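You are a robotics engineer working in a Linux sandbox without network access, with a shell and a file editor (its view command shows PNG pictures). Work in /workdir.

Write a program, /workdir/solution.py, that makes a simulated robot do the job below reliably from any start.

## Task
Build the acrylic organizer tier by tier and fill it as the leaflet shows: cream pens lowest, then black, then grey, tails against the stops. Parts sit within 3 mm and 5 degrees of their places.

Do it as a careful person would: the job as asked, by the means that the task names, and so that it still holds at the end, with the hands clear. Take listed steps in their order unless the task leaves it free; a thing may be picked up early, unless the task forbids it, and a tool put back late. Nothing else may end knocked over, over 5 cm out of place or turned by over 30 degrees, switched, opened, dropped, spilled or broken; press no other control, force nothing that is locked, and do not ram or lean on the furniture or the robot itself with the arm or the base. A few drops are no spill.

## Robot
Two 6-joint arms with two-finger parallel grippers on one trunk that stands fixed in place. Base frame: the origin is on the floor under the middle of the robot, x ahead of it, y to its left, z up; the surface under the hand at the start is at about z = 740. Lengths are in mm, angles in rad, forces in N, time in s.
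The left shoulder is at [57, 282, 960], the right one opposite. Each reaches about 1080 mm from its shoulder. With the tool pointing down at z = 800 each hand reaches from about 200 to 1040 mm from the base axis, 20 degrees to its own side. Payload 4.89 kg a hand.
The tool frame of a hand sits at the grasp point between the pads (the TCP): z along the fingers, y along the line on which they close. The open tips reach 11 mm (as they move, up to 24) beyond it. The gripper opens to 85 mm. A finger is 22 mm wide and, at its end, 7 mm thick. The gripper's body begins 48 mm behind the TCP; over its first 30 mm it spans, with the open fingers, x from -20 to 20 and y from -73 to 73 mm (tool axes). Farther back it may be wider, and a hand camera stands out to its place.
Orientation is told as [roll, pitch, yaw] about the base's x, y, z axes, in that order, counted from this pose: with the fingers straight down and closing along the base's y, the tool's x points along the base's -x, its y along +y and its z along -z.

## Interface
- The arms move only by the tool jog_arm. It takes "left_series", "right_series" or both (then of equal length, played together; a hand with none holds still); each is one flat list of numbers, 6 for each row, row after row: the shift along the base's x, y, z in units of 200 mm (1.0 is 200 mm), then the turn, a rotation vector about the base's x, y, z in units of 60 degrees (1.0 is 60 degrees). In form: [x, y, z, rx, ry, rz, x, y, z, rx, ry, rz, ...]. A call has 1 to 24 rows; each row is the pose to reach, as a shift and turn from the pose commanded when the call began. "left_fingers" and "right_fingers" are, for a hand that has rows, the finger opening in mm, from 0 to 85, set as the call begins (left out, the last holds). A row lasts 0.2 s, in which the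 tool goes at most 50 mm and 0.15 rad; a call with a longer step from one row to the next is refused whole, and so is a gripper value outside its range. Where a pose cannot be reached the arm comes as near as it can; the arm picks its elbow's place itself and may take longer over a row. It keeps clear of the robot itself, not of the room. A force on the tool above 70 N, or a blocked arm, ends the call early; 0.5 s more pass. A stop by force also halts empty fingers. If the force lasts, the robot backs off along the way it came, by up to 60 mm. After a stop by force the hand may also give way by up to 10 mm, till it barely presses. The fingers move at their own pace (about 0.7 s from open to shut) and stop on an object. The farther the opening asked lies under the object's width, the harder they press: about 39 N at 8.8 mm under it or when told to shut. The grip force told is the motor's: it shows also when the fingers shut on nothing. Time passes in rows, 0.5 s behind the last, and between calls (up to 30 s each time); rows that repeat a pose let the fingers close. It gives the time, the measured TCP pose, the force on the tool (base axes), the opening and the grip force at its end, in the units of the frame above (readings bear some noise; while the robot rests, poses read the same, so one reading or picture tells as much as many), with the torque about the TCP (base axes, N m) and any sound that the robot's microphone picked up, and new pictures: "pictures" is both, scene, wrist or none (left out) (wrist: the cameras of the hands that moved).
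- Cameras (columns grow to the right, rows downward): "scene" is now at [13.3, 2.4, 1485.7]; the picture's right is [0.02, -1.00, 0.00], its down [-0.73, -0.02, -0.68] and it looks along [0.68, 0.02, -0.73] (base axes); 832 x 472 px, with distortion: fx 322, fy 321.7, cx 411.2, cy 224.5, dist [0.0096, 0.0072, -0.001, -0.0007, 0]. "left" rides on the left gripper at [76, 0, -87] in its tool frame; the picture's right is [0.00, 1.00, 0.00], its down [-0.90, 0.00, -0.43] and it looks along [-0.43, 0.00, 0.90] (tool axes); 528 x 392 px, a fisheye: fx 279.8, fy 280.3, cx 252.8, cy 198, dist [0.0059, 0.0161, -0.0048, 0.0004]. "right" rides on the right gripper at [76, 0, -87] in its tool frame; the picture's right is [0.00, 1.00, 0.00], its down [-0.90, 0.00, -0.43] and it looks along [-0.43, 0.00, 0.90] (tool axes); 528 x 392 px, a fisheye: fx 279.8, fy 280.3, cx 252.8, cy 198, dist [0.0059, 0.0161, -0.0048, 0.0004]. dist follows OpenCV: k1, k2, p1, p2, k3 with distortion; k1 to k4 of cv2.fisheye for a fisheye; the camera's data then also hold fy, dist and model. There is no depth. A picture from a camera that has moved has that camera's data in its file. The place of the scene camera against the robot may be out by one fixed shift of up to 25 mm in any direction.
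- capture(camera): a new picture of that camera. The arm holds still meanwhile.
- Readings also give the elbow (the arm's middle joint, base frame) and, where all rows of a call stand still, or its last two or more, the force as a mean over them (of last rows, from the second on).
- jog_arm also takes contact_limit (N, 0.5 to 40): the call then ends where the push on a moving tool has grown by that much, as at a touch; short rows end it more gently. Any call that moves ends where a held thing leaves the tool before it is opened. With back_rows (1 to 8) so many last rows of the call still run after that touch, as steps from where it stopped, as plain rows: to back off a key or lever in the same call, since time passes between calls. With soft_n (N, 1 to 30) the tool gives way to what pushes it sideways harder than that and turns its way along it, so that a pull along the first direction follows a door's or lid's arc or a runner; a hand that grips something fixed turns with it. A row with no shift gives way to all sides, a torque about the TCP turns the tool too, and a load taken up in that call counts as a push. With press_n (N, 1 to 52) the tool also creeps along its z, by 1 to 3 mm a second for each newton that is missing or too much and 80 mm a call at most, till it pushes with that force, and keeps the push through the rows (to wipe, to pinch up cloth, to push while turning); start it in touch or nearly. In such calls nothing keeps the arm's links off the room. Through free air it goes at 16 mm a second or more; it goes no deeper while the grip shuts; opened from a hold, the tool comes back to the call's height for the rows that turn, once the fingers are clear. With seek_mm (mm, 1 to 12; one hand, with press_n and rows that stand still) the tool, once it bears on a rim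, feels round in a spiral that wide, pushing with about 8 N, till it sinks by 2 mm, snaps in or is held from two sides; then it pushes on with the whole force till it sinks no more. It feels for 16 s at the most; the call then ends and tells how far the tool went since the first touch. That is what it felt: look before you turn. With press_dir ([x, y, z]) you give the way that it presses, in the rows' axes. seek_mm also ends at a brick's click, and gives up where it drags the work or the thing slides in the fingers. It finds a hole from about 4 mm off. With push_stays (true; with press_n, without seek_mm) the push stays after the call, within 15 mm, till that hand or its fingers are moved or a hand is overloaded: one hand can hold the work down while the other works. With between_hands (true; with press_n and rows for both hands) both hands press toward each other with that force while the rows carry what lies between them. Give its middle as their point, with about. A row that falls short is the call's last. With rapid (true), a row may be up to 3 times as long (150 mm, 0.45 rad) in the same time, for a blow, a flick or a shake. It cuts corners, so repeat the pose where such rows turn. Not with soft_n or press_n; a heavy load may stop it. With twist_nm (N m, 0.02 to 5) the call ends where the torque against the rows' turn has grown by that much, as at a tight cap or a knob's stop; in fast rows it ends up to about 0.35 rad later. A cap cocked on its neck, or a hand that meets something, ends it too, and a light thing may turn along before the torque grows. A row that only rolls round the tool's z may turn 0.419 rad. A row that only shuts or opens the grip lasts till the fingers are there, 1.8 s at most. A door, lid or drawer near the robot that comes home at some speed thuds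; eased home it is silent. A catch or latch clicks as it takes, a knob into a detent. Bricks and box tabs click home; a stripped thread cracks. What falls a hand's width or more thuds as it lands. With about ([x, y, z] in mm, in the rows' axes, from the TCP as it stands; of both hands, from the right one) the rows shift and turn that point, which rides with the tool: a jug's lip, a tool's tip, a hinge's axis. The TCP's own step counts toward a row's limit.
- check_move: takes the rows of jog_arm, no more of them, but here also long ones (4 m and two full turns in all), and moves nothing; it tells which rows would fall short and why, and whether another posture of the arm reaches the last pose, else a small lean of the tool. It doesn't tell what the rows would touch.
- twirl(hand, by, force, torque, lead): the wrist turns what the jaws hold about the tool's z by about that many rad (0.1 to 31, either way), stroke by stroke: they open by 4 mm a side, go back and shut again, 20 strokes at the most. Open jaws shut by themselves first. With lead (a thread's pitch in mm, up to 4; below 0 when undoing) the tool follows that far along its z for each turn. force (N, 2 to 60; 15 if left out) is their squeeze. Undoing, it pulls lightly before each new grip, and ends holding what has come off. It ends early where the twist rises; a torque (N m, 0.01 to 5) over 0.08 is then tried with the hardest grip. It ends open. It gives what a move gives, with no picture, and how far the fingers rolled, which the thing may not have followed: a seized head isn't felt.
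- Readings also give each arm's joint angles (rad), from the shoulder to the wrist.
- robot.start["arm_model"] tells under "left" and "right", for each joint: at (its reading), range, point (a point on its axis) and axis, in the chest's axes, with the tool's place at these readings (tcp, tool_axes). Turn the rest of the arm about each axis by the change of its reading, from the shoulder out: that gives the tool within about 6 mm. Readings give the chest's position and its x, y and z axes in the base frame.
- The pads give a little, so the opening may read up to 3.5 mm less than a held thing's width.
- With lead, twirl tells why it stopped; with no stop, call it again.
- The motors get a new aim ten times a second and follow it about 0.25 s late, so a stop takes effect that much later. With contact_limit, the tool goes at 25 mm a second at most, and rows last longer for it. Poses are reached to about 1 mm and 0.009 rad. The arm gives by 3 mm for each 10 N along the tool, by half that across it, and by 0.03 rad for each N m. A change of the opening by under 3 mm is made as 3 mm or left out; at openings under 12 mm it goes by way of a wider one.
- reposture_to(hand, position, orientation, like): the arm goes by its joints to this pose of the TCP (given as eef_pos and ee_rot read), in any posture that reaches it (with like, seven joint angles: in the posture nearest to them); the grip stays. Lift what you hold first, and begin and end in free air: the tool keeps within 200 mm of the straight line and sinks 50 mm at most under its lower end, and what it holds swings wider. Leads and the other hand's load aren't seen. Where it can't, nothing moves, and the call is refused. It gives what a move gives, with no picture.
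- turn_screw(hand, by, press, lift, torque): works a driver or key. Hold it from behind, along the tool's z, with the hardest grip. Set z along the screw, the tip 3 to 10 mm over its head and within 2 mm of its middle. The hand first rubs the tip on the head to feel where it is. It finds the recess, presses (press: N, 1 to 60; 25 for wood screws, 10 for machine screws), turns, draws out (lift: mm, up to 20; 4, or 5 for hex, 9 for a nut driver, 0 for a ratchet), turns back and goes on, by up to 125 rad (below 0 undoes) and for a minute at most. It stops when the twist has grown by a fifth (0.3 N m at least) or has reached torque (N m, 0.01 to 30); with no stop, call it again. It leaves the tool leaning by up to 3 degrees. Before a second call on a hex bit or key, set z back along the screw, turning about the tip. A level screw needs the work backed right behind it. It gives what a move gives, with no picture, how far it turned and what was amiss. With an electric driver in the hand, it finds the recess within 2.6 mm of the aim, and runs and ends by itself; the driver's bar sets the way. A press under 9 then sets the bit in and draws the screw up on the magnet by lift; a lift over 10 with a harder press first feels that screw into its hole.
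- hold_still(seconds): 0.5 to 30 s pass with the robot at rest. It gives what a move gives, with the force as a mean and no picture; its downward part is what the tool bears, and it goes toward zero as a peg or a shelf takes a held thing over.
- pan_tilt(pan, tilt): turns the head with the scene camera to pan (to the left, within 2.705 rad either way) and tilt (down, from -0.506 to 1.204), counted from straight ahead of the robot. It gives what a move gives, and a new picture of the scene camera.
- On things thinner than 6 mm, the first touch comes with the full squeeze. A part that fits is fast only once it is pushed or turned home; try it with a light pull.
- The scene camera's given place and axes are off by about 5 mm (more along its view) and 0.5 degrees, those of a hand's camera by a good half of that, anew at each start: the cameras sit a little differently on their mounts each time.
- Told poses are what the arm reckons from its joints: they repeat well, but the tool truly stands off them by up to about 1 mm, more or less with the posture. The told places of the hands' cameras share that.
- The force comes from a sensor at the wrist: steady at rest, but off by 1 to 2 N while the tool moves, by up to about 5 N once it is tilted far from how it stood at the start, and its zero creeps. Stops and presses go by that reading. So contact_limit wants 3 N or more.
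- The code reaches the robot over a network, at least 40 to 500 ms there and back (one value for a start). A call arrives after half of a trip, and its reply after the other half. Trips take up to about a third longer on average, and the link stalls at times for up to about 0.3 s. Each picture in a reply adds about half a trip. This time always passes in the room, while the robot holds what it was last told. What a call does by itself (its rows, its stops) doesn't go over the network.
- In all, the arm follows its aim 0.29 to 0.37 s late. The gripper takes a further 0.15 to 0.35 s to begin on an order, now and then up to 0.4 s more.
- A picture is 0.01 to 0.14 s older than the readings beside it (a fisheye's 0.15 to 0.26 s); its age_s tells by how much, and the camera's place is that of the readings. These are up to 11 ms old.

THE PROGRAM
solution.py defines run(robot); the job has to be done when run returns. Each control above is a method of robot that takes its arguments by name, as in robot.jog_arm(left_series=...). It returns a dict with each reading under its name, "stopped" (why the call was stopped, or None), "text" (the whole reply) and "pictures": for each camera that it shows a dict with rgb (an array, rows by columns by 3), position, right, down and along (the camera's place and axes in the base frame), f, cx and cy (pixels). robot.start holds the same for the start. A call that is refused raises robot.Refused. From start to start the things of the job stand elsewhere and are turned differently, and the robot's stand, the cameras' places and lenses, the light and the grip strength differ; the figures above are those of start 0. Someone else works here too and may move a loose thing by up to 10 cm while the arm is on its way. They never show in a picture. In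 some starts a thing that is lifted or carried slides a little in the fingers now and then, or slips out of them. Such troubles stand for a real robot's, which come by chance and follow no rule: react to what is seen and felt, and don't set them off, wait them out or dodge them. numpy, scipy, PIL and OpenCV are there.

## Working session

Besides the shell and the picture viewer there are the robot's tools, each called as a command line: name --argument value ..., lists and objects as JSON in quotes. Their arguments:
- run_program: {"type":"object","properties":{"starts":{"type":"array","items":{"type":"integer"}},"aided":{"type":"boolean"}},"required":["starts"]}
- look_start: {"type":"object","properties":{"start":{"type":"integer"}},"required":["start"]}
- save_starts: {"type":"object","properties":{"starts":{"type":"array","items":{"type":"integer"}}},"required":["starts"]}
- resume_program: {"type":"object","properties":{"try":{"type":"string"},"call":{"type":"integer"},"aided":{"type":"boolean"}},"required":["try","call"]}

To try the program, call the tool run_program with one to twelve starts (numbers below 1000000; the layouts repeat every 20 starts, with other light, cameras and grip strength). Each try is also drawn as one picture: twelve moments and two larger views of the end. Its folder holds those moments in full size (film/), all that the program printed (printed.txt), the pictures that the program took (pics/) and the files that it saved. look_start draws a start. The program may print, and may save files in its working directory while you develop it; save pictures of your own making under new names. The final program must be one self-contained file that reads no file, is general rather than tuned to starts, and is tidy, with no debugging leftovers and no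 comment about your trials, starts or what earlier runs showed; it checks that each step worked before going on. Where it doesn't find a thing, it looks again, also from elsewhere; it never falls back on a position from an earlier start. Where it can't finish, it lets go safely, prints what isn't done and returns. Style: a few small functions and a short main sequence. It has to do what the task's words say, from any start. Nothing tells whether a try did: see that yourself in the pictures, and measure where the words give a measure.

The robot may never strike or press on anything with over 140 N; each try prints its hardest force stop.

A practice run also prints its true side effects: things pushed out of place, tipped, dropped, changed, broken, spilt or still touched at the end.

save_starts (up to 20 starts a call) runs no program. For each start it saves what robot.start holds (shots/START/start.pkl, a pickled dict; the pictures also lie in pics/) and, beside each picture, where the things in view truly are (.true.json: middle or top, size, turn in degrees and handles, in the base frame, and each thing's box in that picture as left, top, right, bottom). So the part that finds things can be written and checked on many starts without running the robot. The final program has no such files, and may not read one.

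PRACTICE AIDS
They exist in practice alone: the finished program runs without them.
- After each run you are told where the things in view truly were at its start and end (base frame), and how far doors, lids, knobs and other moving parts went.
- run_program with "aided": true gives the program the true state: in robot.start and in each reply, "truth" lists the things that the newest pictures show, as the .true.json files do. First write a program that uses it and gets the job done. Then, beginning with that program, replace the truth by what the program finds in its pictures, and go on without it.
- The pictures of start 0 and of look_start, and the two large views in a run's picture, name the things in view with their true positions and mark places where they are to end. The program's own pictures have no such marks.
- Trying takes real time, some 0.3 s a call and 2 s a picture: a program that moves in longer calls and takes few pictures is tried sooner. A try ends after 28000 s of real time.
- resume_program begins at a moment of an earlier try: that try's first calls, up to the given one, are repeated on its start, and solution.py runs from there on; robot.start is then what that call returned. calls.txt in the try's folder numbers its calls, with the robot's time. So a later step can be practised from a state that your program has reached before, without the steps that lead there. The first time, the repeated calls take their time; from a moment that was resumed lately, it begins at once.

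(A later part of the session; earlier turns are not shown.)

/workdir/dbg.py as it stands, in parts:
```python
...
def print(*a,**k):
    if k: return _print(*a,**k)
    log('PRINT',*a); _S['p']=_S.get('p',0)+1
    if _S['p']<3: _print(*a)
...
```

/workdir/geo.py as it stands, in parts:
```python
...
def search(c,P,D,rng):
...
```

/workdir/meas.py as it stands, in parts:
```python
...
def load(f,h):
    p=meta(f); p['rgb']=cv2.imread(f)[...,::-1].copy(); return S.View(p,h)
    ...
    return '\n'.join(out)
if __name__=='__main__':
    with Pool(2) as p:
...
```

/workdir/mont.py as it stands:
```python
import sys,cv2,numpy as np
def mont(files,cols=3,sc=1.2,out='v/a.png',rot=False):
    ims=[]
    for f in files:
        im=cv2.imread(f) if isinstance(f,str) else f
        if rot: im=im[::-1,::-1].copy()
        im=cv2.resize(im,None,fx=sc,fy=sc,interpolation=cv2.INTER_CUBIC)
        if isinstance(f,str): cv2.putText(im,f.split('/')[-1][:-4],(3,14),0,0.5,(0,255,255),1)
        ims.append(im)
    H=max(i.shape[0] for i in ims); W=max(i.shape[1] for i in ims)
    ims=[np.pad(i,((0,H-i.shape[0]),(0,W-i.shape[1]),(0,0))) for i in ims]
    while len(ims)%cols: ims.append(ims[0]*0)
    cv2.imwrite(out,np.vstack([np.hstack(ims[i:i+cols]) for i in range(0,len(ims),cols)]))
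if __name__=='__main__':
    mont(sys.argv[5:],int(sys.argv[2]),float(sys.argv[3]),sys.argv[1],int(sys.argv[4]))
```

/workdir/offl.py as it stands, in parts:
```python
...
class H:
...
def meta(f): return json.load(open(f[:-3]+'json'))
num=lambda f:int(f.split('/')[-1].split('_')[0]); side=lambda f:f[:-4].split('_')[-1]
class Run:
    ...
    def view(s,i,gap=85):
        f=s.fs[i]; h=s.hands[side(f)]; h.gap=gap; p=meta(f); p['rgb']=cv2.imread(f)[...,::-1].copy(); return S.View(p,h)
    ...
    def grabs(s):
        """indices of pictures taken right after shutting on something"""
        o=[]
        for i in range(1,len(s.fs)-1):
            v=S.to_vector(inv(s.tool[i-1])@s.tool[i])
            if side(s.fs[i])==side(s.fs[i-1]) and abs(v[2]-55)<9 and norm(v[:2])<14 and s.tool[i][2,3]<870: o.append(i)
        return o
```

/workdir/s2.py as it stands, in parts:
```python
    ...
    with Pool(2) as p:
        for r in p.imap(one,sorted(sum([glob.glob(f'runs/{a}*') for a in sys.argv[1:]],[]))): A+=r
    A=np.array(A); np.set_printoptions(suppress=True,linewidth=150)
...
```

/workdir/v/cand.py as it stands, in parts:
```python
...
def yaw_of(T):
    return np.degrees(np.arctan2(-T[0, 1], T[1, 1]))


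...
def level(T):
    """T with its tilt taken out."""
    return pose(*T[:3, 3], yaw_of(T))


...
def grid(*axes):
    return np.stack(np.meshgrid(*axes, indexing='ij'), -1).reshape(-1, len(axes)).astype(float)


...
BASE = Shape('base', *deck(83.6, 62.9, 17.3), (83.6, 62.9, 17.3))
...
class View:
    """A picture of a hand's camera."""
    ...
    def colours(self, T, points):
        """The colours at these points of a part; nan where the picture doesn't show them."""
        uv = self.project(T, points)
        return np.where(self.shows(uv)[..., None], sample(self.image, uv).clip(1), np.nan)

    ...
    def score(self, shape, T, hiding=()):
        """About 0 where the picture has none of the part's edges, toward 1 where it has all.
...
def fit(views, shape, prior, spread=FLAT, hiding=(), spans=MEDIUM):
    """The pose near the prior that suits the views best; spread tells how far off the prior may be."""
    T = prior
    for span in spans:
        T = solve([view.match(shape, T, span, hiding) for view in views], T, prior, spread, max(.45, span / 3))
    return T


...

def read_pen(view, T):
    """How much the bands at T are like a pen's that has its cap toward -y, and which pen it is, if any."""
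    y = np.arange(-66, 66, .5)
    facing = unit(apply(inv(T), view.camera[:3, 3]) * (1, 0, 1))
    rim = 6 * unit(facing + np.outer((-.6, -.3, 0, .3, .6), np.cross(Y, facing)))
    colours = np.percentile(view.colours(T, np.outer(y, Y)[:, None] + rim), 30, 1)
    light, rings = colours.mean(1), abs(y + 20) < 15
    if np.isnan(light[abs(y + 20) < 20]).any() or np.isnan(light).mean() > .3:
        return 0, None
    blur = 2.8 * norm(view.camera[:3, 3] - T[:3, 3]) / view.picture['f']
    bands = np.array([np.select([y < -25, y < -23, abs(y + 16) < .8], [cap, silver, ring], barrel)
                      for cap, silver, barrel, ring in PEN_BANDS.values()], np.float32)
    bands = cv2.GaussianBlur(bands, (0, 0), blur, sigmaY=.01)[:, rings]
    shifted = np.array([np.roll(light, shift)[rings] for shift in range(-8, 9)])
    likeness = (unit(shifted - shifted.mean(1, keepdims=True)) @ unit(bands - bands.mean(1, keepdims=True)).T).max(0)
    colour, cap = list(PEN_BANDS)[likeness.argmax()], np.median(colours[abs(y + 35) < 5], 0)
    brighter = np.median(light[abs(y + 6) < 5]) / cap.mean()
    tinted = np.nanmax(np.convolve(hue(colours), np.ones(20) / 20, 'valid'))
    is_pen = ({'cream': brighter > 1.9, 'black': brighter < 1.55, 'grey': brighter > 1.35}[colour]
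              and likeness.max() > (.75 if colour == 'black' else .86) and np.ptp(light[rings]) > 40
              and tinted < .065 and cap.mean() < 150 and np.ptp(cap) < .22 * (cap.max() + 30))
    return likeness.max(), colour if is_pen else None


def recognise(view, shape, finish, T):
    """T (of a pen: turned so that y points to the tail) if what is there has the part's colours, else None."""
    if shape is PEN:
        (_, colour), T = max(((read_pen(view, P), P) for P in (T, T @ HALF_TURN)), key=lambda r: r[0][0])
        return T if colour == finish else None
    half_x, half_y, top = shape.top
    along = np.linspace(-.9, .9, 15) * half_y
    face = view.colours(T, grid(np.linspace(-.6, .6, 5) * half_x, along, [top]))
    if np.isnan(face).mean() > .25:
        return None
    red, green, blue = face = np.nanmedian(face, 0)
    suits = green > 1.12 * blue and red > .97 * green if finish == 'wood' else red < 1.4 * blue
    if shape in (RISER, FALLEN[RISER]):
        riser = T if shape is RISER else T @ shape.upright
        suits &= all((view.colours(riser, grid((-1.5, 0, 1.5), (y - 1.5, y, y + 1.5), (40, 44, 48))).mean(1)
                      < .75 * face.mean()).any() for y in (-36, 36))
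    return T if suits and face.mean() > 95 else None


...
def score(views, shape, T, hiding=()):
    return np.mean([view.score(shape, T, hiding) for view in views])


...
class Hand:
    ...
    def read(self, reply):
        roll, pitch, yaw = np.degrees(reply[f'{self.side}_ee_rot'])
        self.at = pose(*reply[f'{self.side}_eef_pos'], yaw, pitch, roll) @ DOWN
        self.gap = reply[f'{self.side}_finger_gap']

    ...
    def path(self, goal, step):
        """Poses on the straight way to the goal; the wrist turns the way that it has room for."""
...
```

View /workdir/v/a.png

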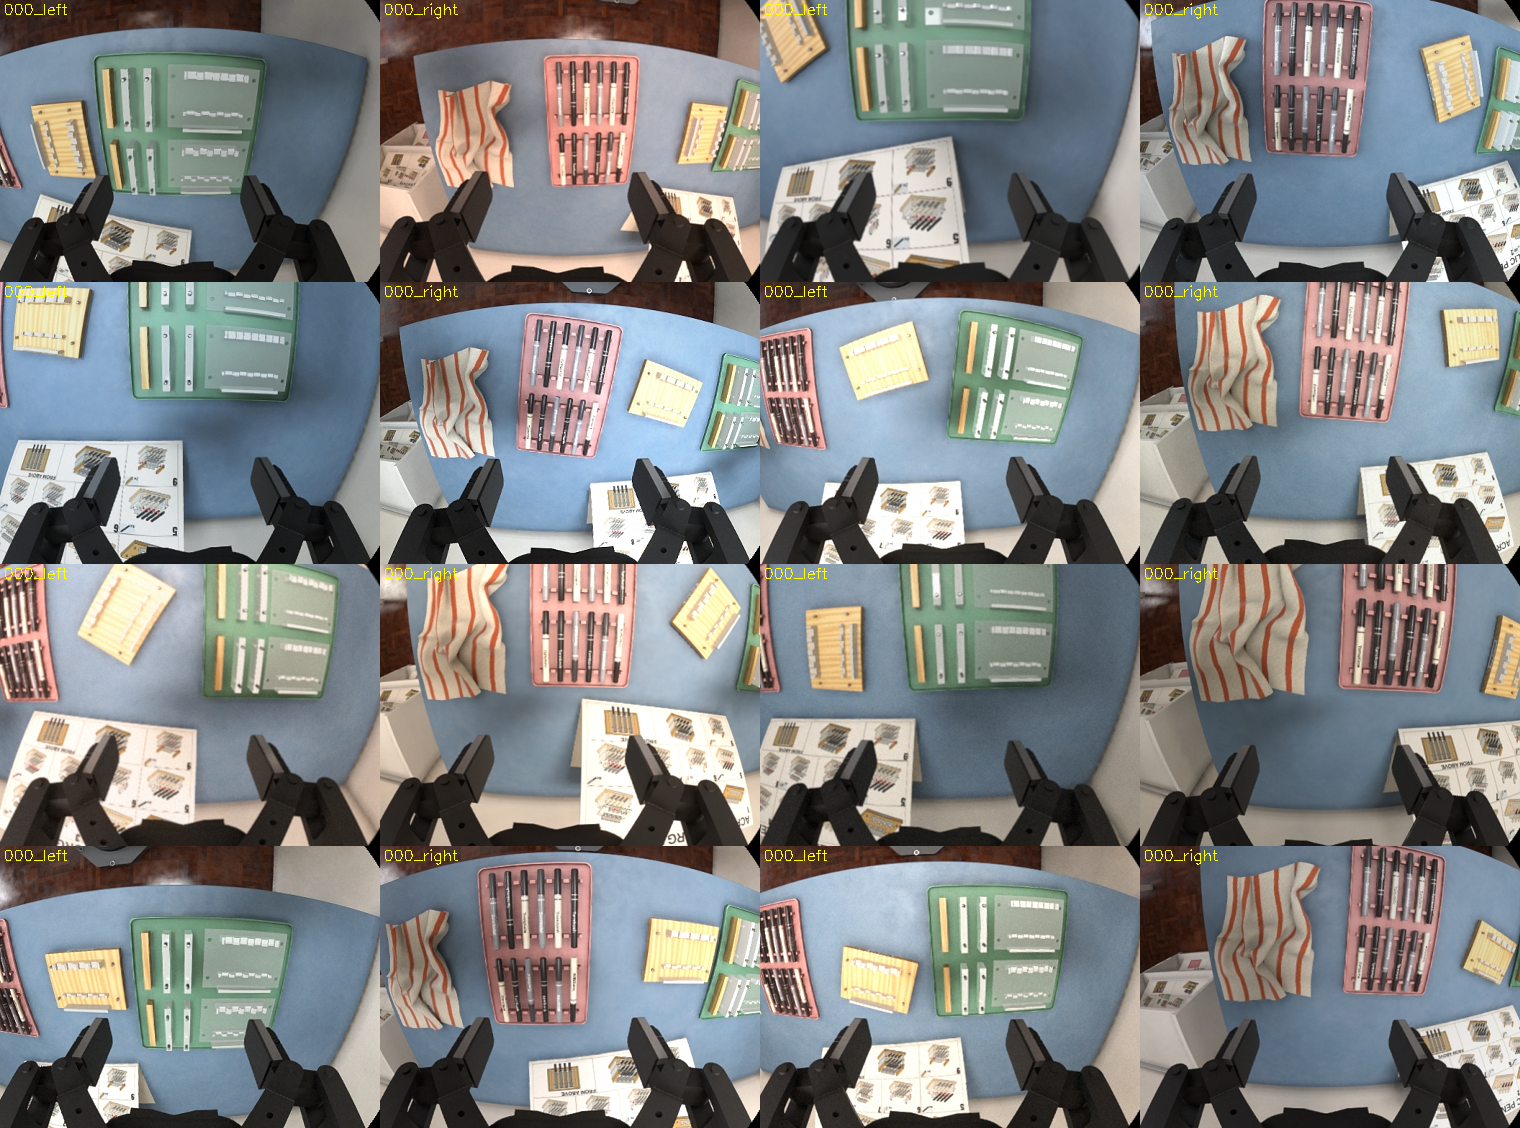

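```bash
cd /workdir && cat > w2.py <<'EOF'
from offl import *
import re
ds={}
for d in sorted(glob.glob('shots/*'))+sorted(glob.glob('runs/*')):
    if os.path.exists(d+'/pics/000_left.png'): ds[int(re.search(r'(\d+)$',d).group(1))]=d
h=H(); rec=[]
for n,d in sorted(ds.items()):
    for s in ('left','right'):
        f=f'{d}/pics/000_{s}.png'; p=meta(f); p['rgb']=cv2.imread(f)[...,::-1].copy()
        v=S.View(p,h); im=p['rgb'].astype(float)
        own=(v.free==0); own[:8]=own[-8:]=False; own[:,:8]=own[:,-8:]=False
        px=im[own]; lum=px.mean(1); lo,hi=np.percentile(lum,(10,40))
        fing=px[(lum>=lo)&(lum<=hi)].mean(0)
        blue=im[(im[...,2]>1.12*im[...,0])&(im[...,2]>im[...,1])&(im.mean(2)>60)]
        tab=np.median(blue,0) if len(blue)>1000 else np.array([np.nan]*3)
        rec.append((n,s,*fing,*tab))
        if n in (8000,8011,4012,6021,8004): print(n,s,fing.round(1),tab)
A=np.array([r[2:] for r in rec]); pickle.dump(rec,open('v/w2.pkl','wb'))
fr,fb,tr,tb=np.log([A[:,0]/A[:,1],A[:,2]/A[:,1],A[:,3]/A[:,4],A[:,5]/A[:,4]])
for nm,x in (('fr',fr),('fb',fb),('tr',tr),('tb',tb),('lum',A[:,:3].mean(1))): print(nm,np.nanpercentile(x,[0,2,10,50,90,98,100]).round(3))
ok=~np.isnan(tr); print(len(A),np.corrcoef(fr[ok],tr[ok])[0,1],np.corrcoef(fb[ok],tb[ok])[0,1],np.polyfit(fr[ok],tr[ok],1),np.polyfit(fb[ok],tb[ok],1))
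print('red',[(rec[i][0],rec[i][1][0],round((fr-fb)[i],2)) for i in np.argsort(fb-fr)[:12]])
print('blue',[(rec[i][0],rec[i][1][0],round((fr-fb)[i],2)) for i in np.argsort(fr-fb)[:12]])
print('green',[(rec[i][0],rec[i][1][0],round((fr+fb)[i],2)) for i in np.argsort(fr+fb)[:8]])
print('pink',[(rec[i][0],rec[i][1][0],round((fr+fb)[i],2)) for i in np.argsort(-fr-fb)[:8]])
EOF
SOL=v/cand.py python3 w2.py
```

```text
4012 left [46.3 42.5 36.9] [118. 135. 147.]
4012 right [17.4 16.3 13.7] [75. 89. 98.]
6021 left [51.9 49.7 44.7] [156. 184. 202.]
6021 right [34.1 33.4 30. ] [118. 142. 154.]
8000 left [23.  21.8 20.5] [ 91. 109. 126.]
8000 right [40.4 32.3 28.2] [138. 145. 156.]
8004 left [39.4 33.9 29.6] [126. 137. 149.]
8004 right [37.8 32.5 28.4] [134. 148. 158.]
8011 left [41.  41.7 41.8] [131. 161. 190.]
8011 right [32.  32.3 32.4] [133. 164. 192.]
fr [-0.094 -0.033  0.005  0.068  0.121  0.159  0.223]
fb [-0.208 -0.17  -0.128 -0.068 -0.006  0.031  0.06 ]
tr [-0.29  -0.243 -0.211 -0.161 -0.115 -0.083 -0.049]
tb [0.038 0.06  0.082 0.127 0.179 0.209 0.216]
lum [15.791 21.777 25.325 32.74  41.032 46.211 57.778]
350 0.9057392982868363 0.8340980435728113 [ 0.74637279 -0.21068115] [0.63319859 0.1723843 ]
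red [(5, 'l', np.float64(0.4)), (2509, 'l', np.float64(0.37)), (8000, 'r', np.float64(0.36)), (2015, 'l', np.float64(0.35)), (8, 'l', np.float64(0.34)), (7042, 'l', np.float64(0.33)), (0, 'l', np.float64(0.32)), (7024, 'l', np.float64(0.31)), (7042, 'r', np.float64(0.31)), (7006, 'r', np.float64(0.31)), (7026, 'r', np.float64(0.31)), (7047, 'r', np.float64(0.31))]
blue [(4, 'r', np.float64(-0.1)), (8002, 'l', np.float64(-0.08)), (2016, 'l', np.float64(-0.08)), (4023, 'r', np.float64(-0.08)), (5009, 'l', np.float64(-0.07)), (3007, 'r', np.float64(-0.06)), (7035, 'l', np.float64(-0.05)), (8001, 'r', np.float64(-0.05)), (6023, 'r', np.float64(-0.05)), (7033, 'r', np.float64(-0.04)), (6, 'r', np.float64(-0.04)), (6023, 'l', np.float64(-0.04))]
green [(2016, 'l', np.float64(-0.1)), (4012, 'r', np.float64(-0.1)), (2612, 'l', np.float64(-0.1)), (6017, 'l', np.float64(-0.09)), (200, 'l', np.float64(-0.09)), (6021, 'r', np.float64(-0.09)), (7023, 'l', np.float64(-0.08)), (7033, 'r', np.float64(-0.07))]
pink [(3012, 'r', np.float64(0.13)), (3010, 'r', np.float64(0.09)), (2408, 'l', np.float64(0.09)), (1008, 'r', np.float64(0.09)), (8000, 'r', np.float64(0.09)), (3006, 'r', np.float64(0.09)), (3006, 'l', np.float64(0.08)), (3007, 'l', np.float64(0.08))]
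```

```bash
cd /workdir && cat dbg.py | head -80; ls runs | sed 's/_start.*//' | uniq -c | tr '\n' ' '; python3 - <<'EOF'
import json,collections
t=json.load(open('/workdir/shots/7001/pics/000_right.true.json'))['things']
for x in t: print(x['name'],x['centre'],x['yaw'],x['size'])
EOF
```

```text
# ======================= debug wrapper =======================
import pickle as _pk, time as _tm, functools as _ft, traceback as _tb
_LOG=open('log.txt','w'); _S={'n':0,'clock':0,'views':[],'known':{},'t0':_tm.time(),'on':False,'stops':0,'truth':None}
def fmt(T): return None if T is None else ' '.join('%.1f'%x for x in np.r_[T[:3,3], Rotation.from_matrix(T[:3,:3]).as_euler('xyz',degrees=True)])
def log(*a): print('%4d %5.0f'%(_S['n'],_S['clock']),*a,file=_LOG,flush=True)
class _Robot:
    def __init__(s,r): s.r=r; s.start=r.start; s.Refused=r.Refused; s.watch(r.start.get('truth')); _S['on']=True
    def watch(s,truth):
        for t in truth or []:
            k=_S['known'].setdefault(t['name'],[])
            if not any(norm(np.subtract(t['centre'],c))<3.5 for c in k):
                k.append(t['centre'])
                if _S['on']: log('      TRUTH',t['name'],t['centre'],t['yaw'],t['tilt'])
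    def __getattr__(s,name):
        def call(**kw):
            rep=getattr(s.r,name)(**kw); _S['n']+=1; _S['clock']=rep.get('clock',_S['clock'])
            if name=='capture': s.watch(rep.get('truth')); _S['truth']=rep.get('truth')
            side='left' if 'left_series' in kw else 'right'
            if name=='jog_arm': _S['F']=rep.get(side+'_ft_force')
            if rep.get('stopped'): _S['stops']+=1
            if rep.get('stopped') and (_S['stops']<3 or 'as much as was asked' not in rep['stopped']): log('   STOP','touch' if 'as much as was asked' in rep['stopped'] else '!!!'+rep['stopped'][:140],rep.get(side+'_eef_pos'),rep.get(side+'_finger_gap'),rep.get(side+'_ft_force'))
            if 'out of reach' in rep.get('text',''): log('   NOTE reach',rep['text'][:200].replace('\n',' '))
            for k in rep:
                if 'out of reach' in k or 'sound' in k or 'heard' in k: log('   NOTE',k,rep[k])
            return rep
        return call
def _wrap(cls,name,after):
    f=getattr(cls,name)
    def g(self,*a,**k):
        r=f(self,*a,**k)
        try: after(self,r,*a,**k)
        except Exception: log('DBGERR',_tb.format_exc()[-300:])
        return r
    setattr(cls,name,g)
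def _look(h,v):
    _S['last']=v; v.id=len(_S['views']); _S['views'].append(dict(side=h.side,gap=h.gap,correction=h.correction,bracket=h.bracket,call=_S['n'],told=v.told,truth=_S['truth'])); _pk.dump(_S['views'],open('views.pkl','wb'))
_wrap(Hand,'look',_look)
_wrap(Job,'find_base',lambda j,r:log('BASE',fmt(j.base)))
_wrap(Job,'calibrate',lambda j,r,h:log('CALIB',h.side,fmt(j.base),'|',fmt(h.correction)))
def _sv(j,r,turn=0):
    d,*p=j.top_tier(); log('  survey',turn,j.hand.side[0],'v',[v.id for v in j.views],fmt(j.base),[round(v.score(d.shape,j.base@d.place,j.standing(p)),2) for v in j.views],[round(v.score(together([d,*p]),j.base,j.standing([d,*p])),2) for v in j.views],'' if r else '!!!NOT SEEN')
_wrap(Job,'measure',_sv)
def _sr(j,r,step):
    if r and step is not j.built[-1]: return
    shape=step.shape; place,others=j.base@step.place,j.standing(j.top_tier(),but=step)
    T=max([fit(j.views,shape,place@pose(y=y),(4,4,3,2,.01 if shape is PEN else 2,3),others,sp) for sp in (NARROW,MEDIUM) for y in ((0,-4,-8) if shape is PEN else (0,))],key=lambda P:score(j.views,shape,P,others))
    log('  sits' if r else '  !!!SITS NOT',j.steps.index(step),step.shape.name,fmt(inv(place)@T),[round(v.score(step.shape,T,others),2) for v in j.views])
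_wrap(Job,'sits_right',_sr)
_wrap(Job,'loose_parts',lambda j,r,v,step:log('  loose v',v.id,j.hand.side[0],[(int(T[0,3]),int(T[1,3]),int(T[2,3]),round(v.score(s,T),2)) for s,T in r]))
_wrap(Job,'stray_parts',lambda j,r,v,step:log('  stray v',v.id,j.hand.side[0],[(s.name,*np.rint(T[:3,3]).astype(int).tolist(),round(tilt_of(T)),round(v.score(s,T),2)) for s,T in r]))
_wrap(Job,'hand_over',lambda j,r,b,g:log('  hand_over' if r is not None else '  !!!HAND OVER FAILED',[(fmt(h.at),h.gap) for h in j.hands],fmt(j.load and j.load.held)))
_un=unevenness
def unevenness(v,T):
    r=_un(v,T); log('  uneven v',v.id,round(r,3),fmt(T)); return r
_tri=triangulate
def triangulate(views,shape,T):
    P=_tri(views,shape,T); log('  tri v',[v.id for v in views],fmt(P),[round(v.score(shape,P),2) for v in views]); return P
_wrap(Job,'inspect',lambda j,r,shape,f,g,goals:r is None and log('  !!!REJECT',fmt(g)))
_wrap(Job,'pick',lambda j,r,shape,T,G:log('  pick' if j.load else '  !!!PICK FAILED',j.hand.side[0],j.hand.gap,fmt(j.load and j.load.held)))
def _bm(j,r):
    view=_S['last']
    W=view.tool@j.load.held
    tr=[t for t in _S['truth'] or [] if norm(np.subtract(t['centre'],W[:3,3]))<35 and t['centre'][2]>W[2,3]-14]
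    log('  inhand v',view.id,'px 0 true',[(np.round(apply(inv(W),np.array(t['centre'],float)),1).tolist(),t['tilt']) for t in tr])
    d,*p=j.top_tier(); T,h=j.base@d.place,j.standing(p)+[(j.load.shape,W)]; log('  hover' if not r else '  !!!BASE MOVED',len(view.outline(d.shape,T,h)[0]),round(view.score(d.shape,fit([view],d.shape,T,FLAT,h,(3,2,1.5)),h),2),round(view.score(together([d,*p]),fit([view],together([d,*p]),j.base,FLAT,h+j.standing([d]),NARROW),h+j.standing([d])),2),j.load.shape.name)
_wrap(Job,'base_has_moved',_bm)
_wrap(Job,'seat',lambda j,r,step,turn:log('  seat' if r else '  !!!SEAT FAILED',fmt(inv(j.base@step.place@turn)@j.hand.at@j.load.held),j.hand.gap,'F',np.round(j.base[:3,:3].T@_S['F'],1),'stops',_S['stops']))
_wrap(Job,'slide',lambda j,r:log('  slide',r,'z',j.hand.at[2,3]))
_wrap(Job,'set_down',lambda j,r,T:log('  set_down',fmt(T)))
_wrap(Job,'free_spot',lambda j,r,v,sh,T:log('  free_spot v',v.id,fmt(r)))
_inst=Job.install
def _install(j,step):
    _S['stops']=0; log('STEP',j.steps.index(step),step.finish,step.shape.name,'real %d'%(_tm.time()-_S['t0'])); return _inst(j,step)
Job.install=_install
_print=print
def print(*a,**k):
    if k: return _print(*a,**k)
    log('PRINT',*a); _S['p']=_S.get('p',0)+1
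      1 002       1 003       1 004       1 005       6 006       1 007       1 008       4 009       4 010       4 011      12 012      12 013      12 014       6 015       4 016       4 017      12 018       6 019       6 020       1 021       1 022      12 023       2 024      12 025       4 027       6 030       4 031       4 032      12 033 organizer base [506.0, 180.0, 760.0] 23.0 [168.0, 126.0, 40.0]
sign pen [450.0, -131.0, 756.0] 87.0 [12.0, 12.0, 138.0]
sign pen [610.0, -56.0, 756.0] -93.0 [12.0, 12.0, 138.0]
sign pen [602.0, -196.0, 756.0] 87.0 [12.0, 12.0, 138.0]
sign pen [453.0, -75.0, 756.0] 87.0 [12.0, 12.0, 138.0]
acrylic riser [482.0, 411.0, 769.0] -89.0 [12.0, 104.0, 50.0]
acrylic riser [618.0, 412.0, 769.0] -89.0 [12.0, 104.0, 50.0]
acrylic pen rest [481.0, 519.0, 757.0] -89.0 [158.0, 112.0, 26.0]
technical pen [455.0, -47.0, 756.0] 87.0 [12.0, 12.0, 138.0]
technical pen [607.0, -112.0, 756.0] 87.0 [12.0, 12.0, 138.0]
technical pen [448.0, -159.0, 756.0] -93.0 [12.0, 12.0, 138.0]
technical pen [604.0, -168.0, 756.0] 87.0 [12.0, 12.0, 138.0]
acrylic riser [483.0, 375.0, 769.0] -89.0 [12.0, 104.0, 50.0]
acrylic riser [619.0, 376.0, 769.0] -89.0 [12.0, 104.0, 50.0]
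acrylic pen rest [617.0, 520.0, 757.0] -89.0 [158.0, 112.0, 26.0]
calligraphy pen [451.0, -103.0, 756.0] 87.0 [12.0, 12.0, 138.0]
```

```bash
cd /workdir && cat > w3.py <<'EOF'
"""colour features of every part taken, with and without white balance"""
from offl import *
from multiprocessing import Pool
src=open(os.environ['SOL']).read()
f=src[src.index('def read_pen'):src.index('def recognise')].replace("return likeness.max(), colour if is_pen else None","return likeness.max(), dict(colour=colour, ok=bool(is_pen), lk=likeness.max(), br=brighter, ptp=np.ptp(light[rings]), tint=tinted, cap=cap, capptp=np.ptp(cap)/(cap.max()+30))").replace('def read_pen','def rp')
exec(f,S.__dict__)
def wb(d,s,e=.7):
    f=f'{d}/pics/000_{s}.png'; p=meta(f); p['rgb']=cv2.imread(f)[...,::-1].copy(); v=S.View(p,H())
    own=v.image[4:-4,4:-4][v.free[4:-4,4:-4]==0]
    grey=own[own.mean(1)<np.percentile(own.mean(1),40)].mean(0)
    return (grey.mean()/grey)**e
def one(d):
    R=Run(d); out=[]; W={s:wb(d,s) for s in R.hands}
    for i in R.grabs():
        v=R.view(i-1,20); best=None
        for sh in (S.PEN,S.RISER,S.RAIL,S.REST):
            for t in (S.SAME,S.HALF_TURN):
                T=S.level(R.tool[i]@inv(sh.grips[0]@t@S.DOWN))
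                if abs(T[2,3]-(756 if sh is S.PEN else 744))>4: continue
                T=S.fit([v],sh,T,spans=S.NARROW); sc=v.score(sh,T)
                if best is None or sc>best[0]: best=(sc,sh,T)
        if best is None or best[0]<.3: continue
        _,sh,T=best; s=side(R.fs[i])
        ks=[(i-1,20),(i-2,85)]+[(k,85) for k in range(i-3,i-6,-1) if side(R.fs[k])==s and R.tool[k][2,3]>990][:1]
        for j,(k,gap) in enumerate(ks):
            v=R.view(k,gap); P=S.fit([v],sh,T,spans=S.NARROW); im=v.image
            r=dict(run=int(d[-4:]),side=s,pic=num(R.fs[k]),kind=j,name=sh.name,score=v.score(sh,P),T=P,w=W[s])
            for key,g in (('old',1),('new',W[s])):
                v.image=(im*g).astype(np.float32)
                if sh is S.PEN: r[key]=max((S.rp(v,Q) for Q in (P,P@S.HALF_TURN)),key=lambda r:r[0])[1]
                else:
                    hx,hy,top=sh.top; r[key]=np.nanmedian(v.colours(P,S.grid(np.linspace(-.6,.6,5)*hx,np.linspace(-.9,.9,15)*hy,[top])),0)
            out.append(r)
    for s in R.hands:
        for k in [k for k in range(len(R.fs)) if side(R.fs[k])==s][:5]:
            v=R.view(k); P=S.fit([v],S.BASE,R.base)
            if v.score(S.BASE,P)<.35: continue
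            hx,hy,top=S.BASE.top; c=np.nanmedian(v.colours(P,S.grid(np.linspace(-.6,.6,5)*hx,np.linspace(-.9,.9,15)*hy,[top])),0)
            out.append(dict(run=int(d[-4:]),side=s,pic=num(R.fs[k]),kind=0,name='base',score=v.score(S.BASE,P),T=P,w=W[s],old=c,new=c*W[s]))
    return out
if __name__=='__main__':
    import warnings; warnings.simplefilter('ignore')
    A=[]
    with Pool(2) as p:
        for r in p.imap(one,sorted(sum([glob.glob(f'runs/{a}*') for a in sys.argv[1:]],[]))): A+=r
    pickle.dump(A,open('v/w3.pkl','wb')); print(len(A))
EOF
time SOL=v/cand.py python3 w3.py 023 025 031 032 033 2>&1 | tail -5
cat > w4.py <<'EOF'
import pickle,numpy as np
A=pickle.load(open('v/w3.pkl','rb')); q=[0,1,5,50,95,99,100]
for kind in (0,1,2):
    P=[r for r in A if r['name']=='pen' and r['kind']==kind and r['old'] and r['score']>.3]
    print('kind',kind,len(P),'ok',[sum(r[k]['ok'] for r in P) for k in ('old','new')])
    for f in ('capptp','tint'):
        for k in ('old','new'): print('  ',f,k,np.percentile([r[k][f] for r in P],q).round(3))
for nm in ('base','rail','riser','pen rest'):
    P=[r for r in A if r['name']==nm and r['score']>.3 and not np.isnan(r['old']).any()]
    for k in ('old','new'):
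        c=np.array([r[k] for r in P]); print(nm,len(P),k,'g/b',np.percentile(c[:,1]/c[:,2],q).round(2),'r/g',np.percentile(c[:,0]/c[:,1],q).round(2),'r/b',np.percentile(c[:,0]/c[:,2],q).round(2))
EOF
python3 w4.py
```

```text
2901
kind 0 517 ok [512, 512]
   capptp old [0.002 0.009 0.016 0.047 0.128 0.181 0.212]
   capptp new [0.003 0.008 0.015 0.037 0.082 0.097 0.108]
   tint old [0.005 0.007 0.011 0.02  0.037 0.043 0.112]
   tint new [0.007 0.008 0.011 0.02  0.03  0.045 0.111]
kind 1 517 ok [512, 512]
   capptp old [0.005 0.01  0.016 0.052 0.141 0.182 0.202]
   capptp new [0.002 0.006 0.01  0.035 0.079 0.098 0.121]
   tint old [0.005 0.007 0.01  0.02  0.037 0.056 0.113]
   tint new [0.007 0.008 0.01  0.02  0.031 0.056 0.112]
kind 2 400 ok [399, 399]
   capptp old [0.003 0.015 0.026 0.074 0.175 0.198 0.218]
   capptp new [0.006 0.008 0.017 0.043 0.081 0.103 0.124]
   tint old [0.006 0.012 0.017 0.029 0.05  0.057 0.09 ]
   tint new [0.01  0.013 0.017 0.027 0.042 0.051 0.086]
base 433 old g/b [1.1  1.15 1.23 1.39 1.55 1.62 1.73] r/g [1.   1.   1.07 1.18 1.26 1.32 1.43] r/b [1.1  1.22 1.35 1.64 1.92 2.01 2.47]
base 433 new g/b [1.04 1.11 1.2  1.31 1.46 1.51 1.56] r/g [0.9  0.97 1.03 1.13 1.18 1.2  1.22] r/b [0.93 1.12 1.25 1.47 1.7  1.79 1.89]
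rail 277 old g/b [0.93 0.97 1.19 1.48 1.64 1.66 1.69] r/g [0.94 0.97 1.01 1.23 1.31 1.33 1.35] r/b [0.9  0.93 1.24 1.81 2.13 2.19 2.21]
rail 277 new g/b [0.93 0.95 1.2  1.41 1.52 1.55 1.58] r/g [0.93 0.93 0.97 1.18 1.25 1.26 1.28] r/b [0.87 0.9  1.16 1.66 1.87 1.92 1.98]
riser 491 old g/b [0.94 0.96 0.97 1.03 1.07 1.09 1.1 ] r/g [0.92 0.93 0.94 0.99 1.03 1.05 1.16] r/b [0.88 0.9  0.91 1.02 1.1  1.11 1.23]
riser 491 new g/b [0.92 0.93 0.94 0.97 1.   1.01 1.03] r/g [0.89 0.93 0.93 0.95 0.97 1.   1.1 ] r/b [0.83 0.87 0.89 0.91 0.96 0.99 1.08]
pen rest 253 old g/b [0.97 0.98 1.02 1.09 1.13 1.16 1.18] r/g [0.83 0.84 0.86 0.91 0.95 0.99 0.99] r/b [0.83 0.84 0.86 0.99 1.06 1.11 1.11]
pen rest 253 new g/b [0.99 1.   1.   1.02 1.05 1.05 1.07] r/g [0.82 0.83 0.85 0.87 0.89 0.9  0.92] r/b [0.83 0.85 0.86 0.89 0.92 0.93 0.94]
real	1m39.434s
user	3m5.043s
sys	0m2.542s
```

```bash
cd /workdir && cat > w5.py <<'EOF'
import pickle,numpy as np
A=pickle.load(open('v/w3.pkl','rb'))
for nm in ('base','rail'):
    P=[r for r in A if r['name']==nm and r['score']>.3 and not np.isnan(r['old']).any()]
    for r in sorted(P,key=lambda r:r['old'][1]/r['old'][2])[:14]: print(nm,r['run'],r['side'],r['pic'],r['kind'],round(r['score'],2),r['old'].round(),r['new'].round(),r['w'].round(2),r['T'][:3,3].round())
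P=[r for r in A if r['name']=='pen' and r['old'] and r['score']>.3 and not r['new']['ok']]
for r in P: print(r['run'],r['side'],r['pic'],r['kind'],round(r['score'],2),{k:(np.round(v,2) if not isinstance(v,str) else v) for k,v in r['new'].items()},r['T'][:3,3].round())
EOF
python3 w5.py | sed 's/np.float64//g; s/np.float32//g'
```

```text
base 8011 right 37 0 0.59 [241. 241. 219.] [242. 241. 218.] [1. 1. 1.] [505.  72. 740.]
base 6022 right 22 0 0.69 [254. 253. 223.] [245. 253. 232.] [0.96 1.   1.04] [587. 103. 740.]
base 5010 left 3 0 0.6 [245. 245. 215.] [239. 242. 225.] [0.97 0.99 1.05] [479.  65. 740.]
base 8004 left 3 0 0.54 [255. 254. 221.] [230. 256. 246.] [0.9  1.01 1.11] [463. -33. 740.]
base 5009 right 72 0 0.77 [250. 234. 204.] [246. 238. 204.] [0.99 1.02 1.  ] [563. 151. 740.]
base 6018 right 70 0 0.78 [248. 228. 197.] [237. 229. 207.] [0.95 1.   1.05] [695. 166. 740.]
base 5009 left 12 0 0.84 [236. 209. 180.] [241. 210. 176.] [1.02 1.   0.98] [562. 151. 740.]
base 6023 right 22 0 0.76 [236. 216. 185.] [239. 217. 181.] [1.01 1.01 0.98] [477. 124. 740.]
base 6023 right 39 0 0.79 [235. 216. 185.] [238. 217. 181.] [1.01 1.01 0.98] [478. 124. 740.]
base 6027 right 32 0 0.83 [197. 169. 144.] [190. 169. 150.] [0.96 1.   1.05] [541. -12. 740.]
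base 8002 left 12 0 0.83 [179. 157. 132.] [186. 155. 129.] [1.04 0.99 0.98] [587. 100. 740.]
base 6024 left 3 0 0.59 [242. 234. 195.] [236. 232. 202.] [0.98 0.99 1.04] [464. -33. 740.]
base 5009 left 14 0 0.82 [191. 172. 142.] [195. 172. 139.] [1.02 1.   0.98] [562. 150. 740.]
base 5009 right 23 0 0.71 [251. 229. 189.] [248. 232. 189.] [0.99 1.02 1.  ] [563. 152. 740.]
rail 6023 right 511 0 0.42 [159. 164. 177.] [161. 165. 174.] [1.01 1.01 0.98] [ 600. -177.  745.]
rail 6023 left 225 0 0.77 [217. 228. 237.] [220. 228. 235.] [1.01 1.   0.99] [426. 487. 744.]
rail 6023 left 221 1 0.42 [202. 214. 222.] [205. 214. 220.] [1.01 1.   0.99] [425. 487. 744.]
rail 6023 left 219 2 0.77 [234. 244. 252.] [237. 244. 249.] [1.01 1.   0.99] [425. 490. 744.]
rail 7059 left 256 0 0.77 [255. 255. 253.] [238. 254. 274.] [0.93 1.   1.08] [623. 524. 743.]
rail 6020 left 541 2 0.45 [240. 238. 236.] [224. 239. 253.] [0.93 1.01 1.07] [576. 380. 743.]
rail 6020 left 546 0 0.67 [230. 228. 224.] [215. 229. 239.] [0.93 1.01 1.07] [576. 380. 743.]
rail 6020 left 543 1 0.51 [202. 202. 195.] [189. 203. 209.] [0.93 1.01 1.07] [576. 380. 743.]
rail 7059 left 253 1 0.57 [252. 250. 243.] [236. 250. 263.] [0.93 1.   1.08] [624. 524. 743.]
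rail 7059 left 250 2 0.38 [254. 254. 246.] [237. 254. 266.] [0.93 1.   1.08] [626. 528. 743.]
rail 8010 right 492 1 0.33 [143. 125. 120.] [132. 125. 132.] [0.92 1.   1.1 ] [ 630. -222.  741.]
rail 8010 right 490 2 0.34 [202. 193. 184.] [186. 192. 203.] [0.92 1.   1.1 ] [ 626. -222.  741.]
rail 8010 right 495 0 0.4 [116. 109. 103.] [107. 109. 113.] [0.92 1.   1.1 ] [ 632. -221.  741.]
rail 5009 left 581 2 0.83 [238. 225. 191.] [243. 226. 186.] [1.02 1.   0.98] [426. 295. 742.]Traceback (most recent call last):
  File "/workdir/w5.py", line 7, in <module>
    for r in P: print(r['run'],r['side'],r['pic'],r['kind'],round(r['score'],2),{k:(np.round(v,2) if not isinstance(v,str) else v) for k,v in r['new'].items()},r['T'][:3,3].round())
                                                                                    ~~~~~~~~^^^^^
    return _wrapfunc(a, 'round', decimals=decimals, out=out)
    return _wrapit(obj, method, *args, **kwds)
    result = getattr(arr, method)(*args, **kwds)
numpy._core._exceptions._UFuncOutputCastingError: Cannot cast ufunc 'multiply' output from dtype('float64') to dtype('bool') with casting rule 'same_kind'
```

```bash
cd /workdir && python3 - <<'EOF'
from mont import mont
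import glob
fs=[glob.glob(p)[0] for p in ('runs/033_start8011/pics/037_right.png','runs/025_start6022/pics/022_right.png','runs/023_start5010/pics/003_left.png','runs/033_start8004/pics/003_left.png','runs/032_start7059/pics/256_left.png','runs/023_start5009/pics/581_left.png')]
mont(fs,3,.95)
EOF
sed -n 1,60p runs/033_start8011/calls.txt | cut -c1-110 | grep capture
```

```text
3 5.4 s capture
5 20.9 s capture
7 25.8 s capture
9 28.1 s capture
11 33.0 s capture
13 65.5 s capture
15 81.4 s capture
17 86.2 s capture
19 88.7 s capture
21 93.5 s capture
25 130.8 s capture
27 135.6 s capture
29 138.0 s capture
31 142.9 s capture
33 177.1 s capture
35 182.7 s capture
37 190.4 s capture
39 192.7 s capture
42 200.2 s capture
45 207.1 s capture
49 213.4 s capture
54 224.1 s capture
```

View /workdir/v/a.png

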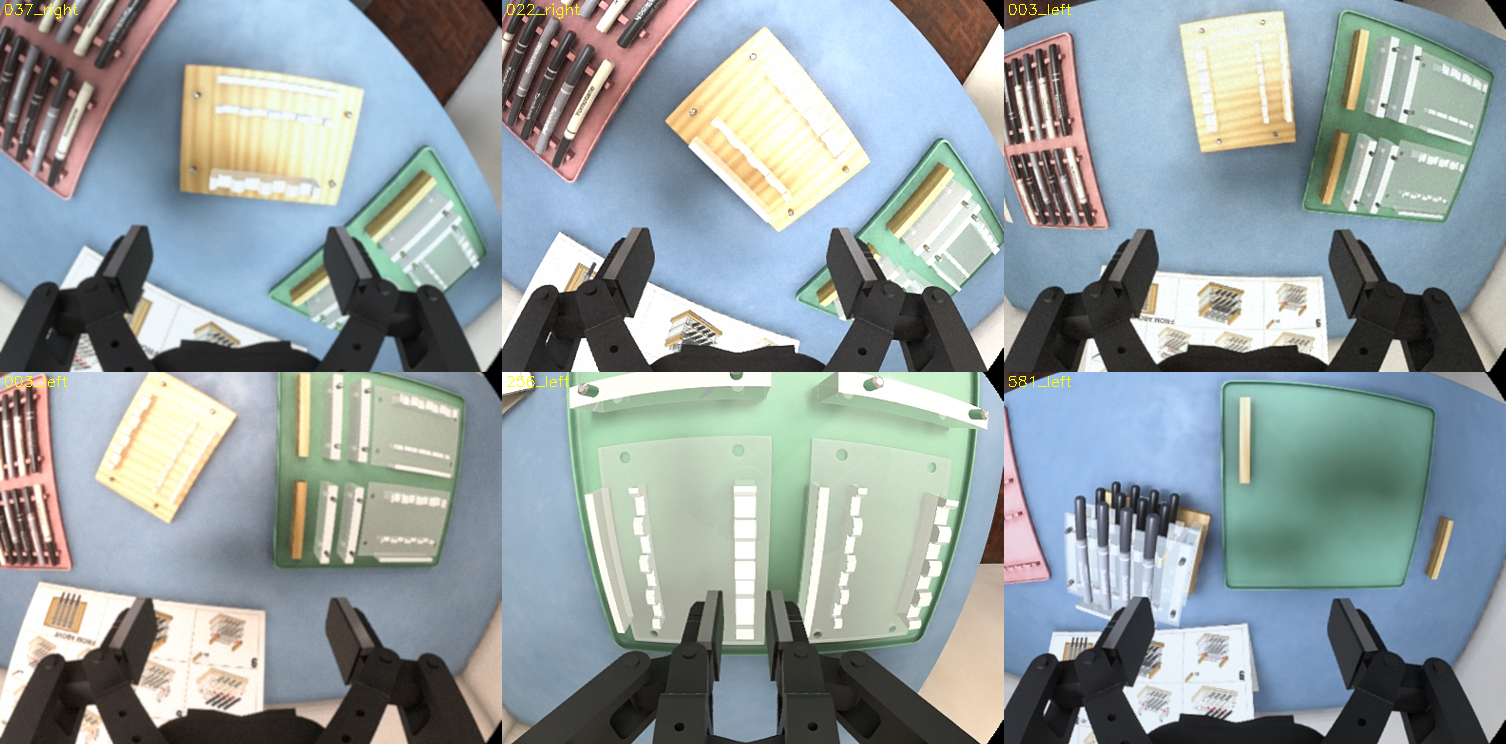

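```bash
cd /workdir && cat > w6.py <<'EOF'
"""face samples of base / rails / risers / rests"""
from w3 import *
A=pickle.load(open('v/w3.pkl','rb'))
def one(d):
    R=Run(d); out=[]; run=int(d[-4:]); SH={s.name:s for s in (S.BASE,S.RAIL,S.RISER,S.REST)}
    nums=[num(f) for f in R.fs]; seen=set()
    for r in A:
        if r['run']!=run or r['name']=='pen' or r['score']<.45 or r['pic'] not in nums: continue
        i=R.idx(r['pic']); 
        if side(R.fs[i])!=r['side']: continue
        sh=SH[r['name']]; v=R.view(i,20 if r['kind']==0 and sh is not S.BASE else 85)
        if abs(v.score(sh,r['T'])-r['score'])>.01: continue
        hx,hy,top=sh.top
        out.append(dict(r,face=v.colours(r['T'],S.grid(np.linspace(-.6,.6,5)*hx,np.linspace(-.9,.9,15)*hy,[top]))))
    return out
if __name__=='__main__':
    B=[]
    with Pool(2) as p:
        for r in p.imap(one,sorted(sum([glob.glob(f'runs/{a}*') for a in sys.argv[1:]],[]))): B+=r
    pickle.dump(B,open('v/w6.pkl','wb')); print(len(B))
EOF
SOL=v/cand.py python3 w6.py 023 025 031 032 033 2>&1 | tail -3
cat > w7.py <<'EOF'
import pickle,numpy as np
B=pickle.load(open('v/w6.pkl','rb')); q=[0,.5,2,50,98,99.5,100]
bad={(6023,225),(6023,221),(6023,219),(7059,256),(7059,253),(7059,250),(6020,541),(6020,546),(6020,543)}
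for nm in ('base','rail','riser','pen rest'):
    P=[r for r in B if r['name']==nm and np.isnan(r['face']).mean()<=.25 and (r['run'],r['pic']) not in bad]
    for k in ('old','wb'):
      for pc in (50,25,15):
        c=np.array([np.nanpercentile(r['face'],pc,0)*(r['w'] if k=='wb' else 1) for r in P]); print(nm,len(P),k,pc,'g/b',np.percentile(c[:,1]/c[:,2],q).round(2),'r/g',np.percentile(c[:,0]/c[:,1],q).round(2),'r/b',np.percentile(c[:,0]/c[:,2],q).round(2))
EOF
python3 w7.py
```

```text
1448
base 442 old 50 g/b [1.1  1.14 1.17 1.39 1.59 1.63 1.73] r/g [1.   1.   1.02 1.18 1.28 1.37 1.43] r/b [1.1  1.14 1.27 1.64 1.98 2.06 2.47]
base 442 old 25 g/b [1.17 1.22 1.25 1.49 1.67 1.72 1.78] r/g [1.01 1.04 1.08 1.22 1.33 1.39 1.43] r/b [1.24 1.3  1.36 1.82 2.16 2.31 2.54]
base 442 old 15 g/b [1.12 1.22 1.26 1.53 1.69 1.74 1.75] r/g [1.05 1.06 1.1  1.23 1.35 1.4  1.46] r/b [1.18 1.35 1.4  1.88 2.21 2.32 2.54]
base 442 wb 50 g/b [1.04 1.09 1.17 1.31 1.48 1.53 1.56] r/g [0.9  0.96 0.99 1.13 1.19 1.2  1.22] r/b [0.93 1.07 1.17 1.48 1.74 1.81 1.89]
base 442 wb 25 g/b [1.11 1.18 1.21 1.41 1.54 1.55 1.61] r/g [0.91 1.02 1.06 1.16 1.22 1.23 1.23] r/b [1.01 1.22 1.31 1.63 1.84 1.88 1.94]
base 442 wb 15 g/b [1.11 1.16 1.23 1.46 1.54 1.56 1.57] r/g [0.99 1.04 1.08 1.17 1.23 1.24 1.27] r/b [1.13 1.26 1.34 1.71 1.87 1.9  1.95]
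rail 265 old 50 g/b [1.18 1.21 1.26 1.48 1.66 1.68 1.69] r/g [1.   1.   1.   1.23 1.32 1.34 1.35] r/b [1.2  1.25 1.27 1.83 2.16 2.2  2.21]
rail 265 old 25 g/b [1.22 1.26 1.33 1.55 1.71 1.73 1.74] r/g [1.   1.01 1.03 1.26 1.35 1.4  1.42] r/b [1.25 1.32 1.38 1.95 2.29 2.34 2.4 ]
rail 265 old 15 g/b [1.23 1.26 1.33 1.57 1.73 1.77 1.79] r/g [1.   1.01 1.05 1.26 1.38 1.41 1.43] r/b [1.27 1.34 1.4  1.99 2.38 2.47 2.48]
rail 265 wb 50 g/b [1.17 1.21 1.23 1.42 1.54 1.57 1.58] r/g [0.94 0.95 0.97 1.18 1.26 1.26 1.28] r/b [1.09 1.19 1.21 1.69 1.91 1.95 1.98]
rail 265 wb 25 g/b [1.21 1.26 1.26 1.46 1.57 1.6  1.61] r/g [0.94 0.98 1.   1.2  1.28 1.29 1.3 ] r/b [1.13 1.27 1.28 1.76 1.99 2.01 2.04]
rail 265 wb 15 g/b [1.22 1.26 1.28 1.49 1.6  1.62 1.62] r/g [0.94 0.99 1.01 1.21 1.29 1.3  1.31] r/b [1.15 1.28 1.31 1.79 2.02 2.08 2.09]
riser 486 old 50 g/b [0.94 0.96 0.96 1.03 1.08 1.09 1.1 ] r/g [0.92 0.93 0.94 0.99 1.04 1.07 1.07] r/b [0.88 0.9  0.9  1.02 1.11 1.13 1.13]
riser 486 old 25 g/b [0.94 0.96 0.96 1.03 1.09 1.09 1.1 ] r/g [0.91 0.92 0.93 0.99 1.04 1.07 1.08] r/b [0.88 0.89 0.9  1.02 1.11 1.14 1.14]
riser 486 old 15 g/b [0.94 0.96 0.96 1.03 1.08 1.1  1.12] r/g [0.91 0.92 0.93 0.99 1.04 1.06 1.08] r/b [0.89 0.89 0.9  1.02 1.11 1.13 1.14]
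riser 486 wb 50 g/b [0.92 0.92 0.93 0.97 1.   1.03 1.03] r/g [0.89 0.92 0.93 0.95 0.99 1.   1.01] r/b [0.83 0.86 0.88 0.91 0.98 1.   1.04]
riser 486 wb 25 g/b [0.92 0.93 0.93 0.97 1.01 1.03 1.03] r/g [0.9  0.9  0.91 0.95 0.99 1.   1.01] r/b [0.84 0.87 0.88 0.91 0.98 1.   1.04]
riser 486 wb 15 g/b [0.92 0.93 0.93 0.97 1.01 1.03 1.03] r/g [0.86 0.89 0.91 0.94 0.99 1.   1.  ] r/b [0.86 0.87 0.88 0.92 0.98 1.01 1.03]
pen rest 248 old 50 g/b [0.97 0.97 0.98 1.09 1.16 1.16 1.18] r/g [0.84 0.84 0.85 0.91 0.98 0.99 0.99] r/b [0.83 0.84 0.85 0.99 1.1  1.11 1.11]
pen rest 248 old 25 g/b [0.96 0.97 0.99 1.08 1.15 1.17 1.18] r/g [0.84 0.84 0.86 0.92 0.99 1.01 1.02] r/b [0.84 0.85 0.86 1.   1.11 1.12 1.12]
pen rest 248 old 15 g/b [0.96 0.96 0.99 1.08 1.15 1.17 1.17] r/g [0.84 0.85 0.86 0.92 0.99 1.02 1.04] r/b [0.83 0.85 0.86 1.   1.11 1.13 1.13]
pen rest 248 wb 50 g/b [0.99 0.99 1.   1.02 1.05 1.06 1.07] r/g [0.82 0.83 0.84 0.87 0.9  0.9  0.92] r/b [0.83 0.84 0.86 0.89 0.92 0.94 0.94]
pen rest 248 wb 25 g/b [0.99 0.99 0.99 1.02 1.05 1.07 1.07] r/g [0.83 0.83 0.84 0.88 0.92 0.93 0.93] r/b [0.83 0.84 0.86 0.9  0.93 0.94 0.95]
pen rest 248 wb 15 g/b [0.99 0.99 0.99 1.02 1.05 1.06 1.07] r/g [0.83 0.83 0.84 0.89 0.92 0.93 0.93] r/b [0.83 0.85 0.86 0.9  0.94 0.94 0.94]
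```

```bash
cd /workdir && SOL=v/cand.py python3 - <<'EOF'
from offl import *
R=Run('runs/033_start8011'); G=R.grabs(); print([num(R.fs[i]) for i in G])
a=[num(R.fs[i]) for i in G]
gaps=np.diff(G); k=gaps.argmax()
for i in range(G[k],G[k+1]+1): print(num(R.fs[i]),side(R.fs[i])[0],R.tool[i][:3,3].round(),round(S.yaw_of(R.tool[i])),end=' | ')
EOF
```

```text
[64, 94, 121, 149, 184, 211, 238, 271, 298, 325, 351, 386, 412, 438, 470, 501, 530, 617, 648, 673]
530 r [ 634. -135.  777.] 179 | 535 r [504.  85. 905.] 30 | 542 r [530.  42. 939.] 30 | 544 r [495. 104. 938.] 30 | 546 r [ 565. -135. 1000.] 0 | 550 r [ 467. -201.  921.] 179 | 553 r [ 680. -200. 1070.] 0 | 555 r [ 540. -200. 1070.] 0 | 558 r [ 465. -203.  921.] 177 | 561 r [ 6.80e+02 -1.00e+00  1.07e+03] 0 | 563 r [ 540.   -0. 1070.] 0 | 566 r [ 465. -200.  921.] 179 | 570 r [ 430. -200. 1070.] 0 | 573 r [ 466. -202.  921.] 178 | 576 r [ 430.    0. 1070.] 0 | 579 r [ 464. -202.  921.] 179 | 582 r [ 680. -400. 1070.] 0 | 585 r [ 540. -400. 1070.] 0 | 588 r [ 468. -203.  921.] 177 | 591 r [ 430. -400. 1070.] 0 | 594 r [ 466. -202.  921.] 178 | 599 l [ 679.  199. 1069.] 0 | 601 l [ 540.  201. 1068.] 0 | 605 r [515.  34. 939.] 0 | 607 r [515. 104. 938.] 0 | 610 r [ 467. -200.  921.] 179 | 613 r [ 479. -161.  829.] 179 | 617 r [ 479. -161.  776.] 179 | 
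```

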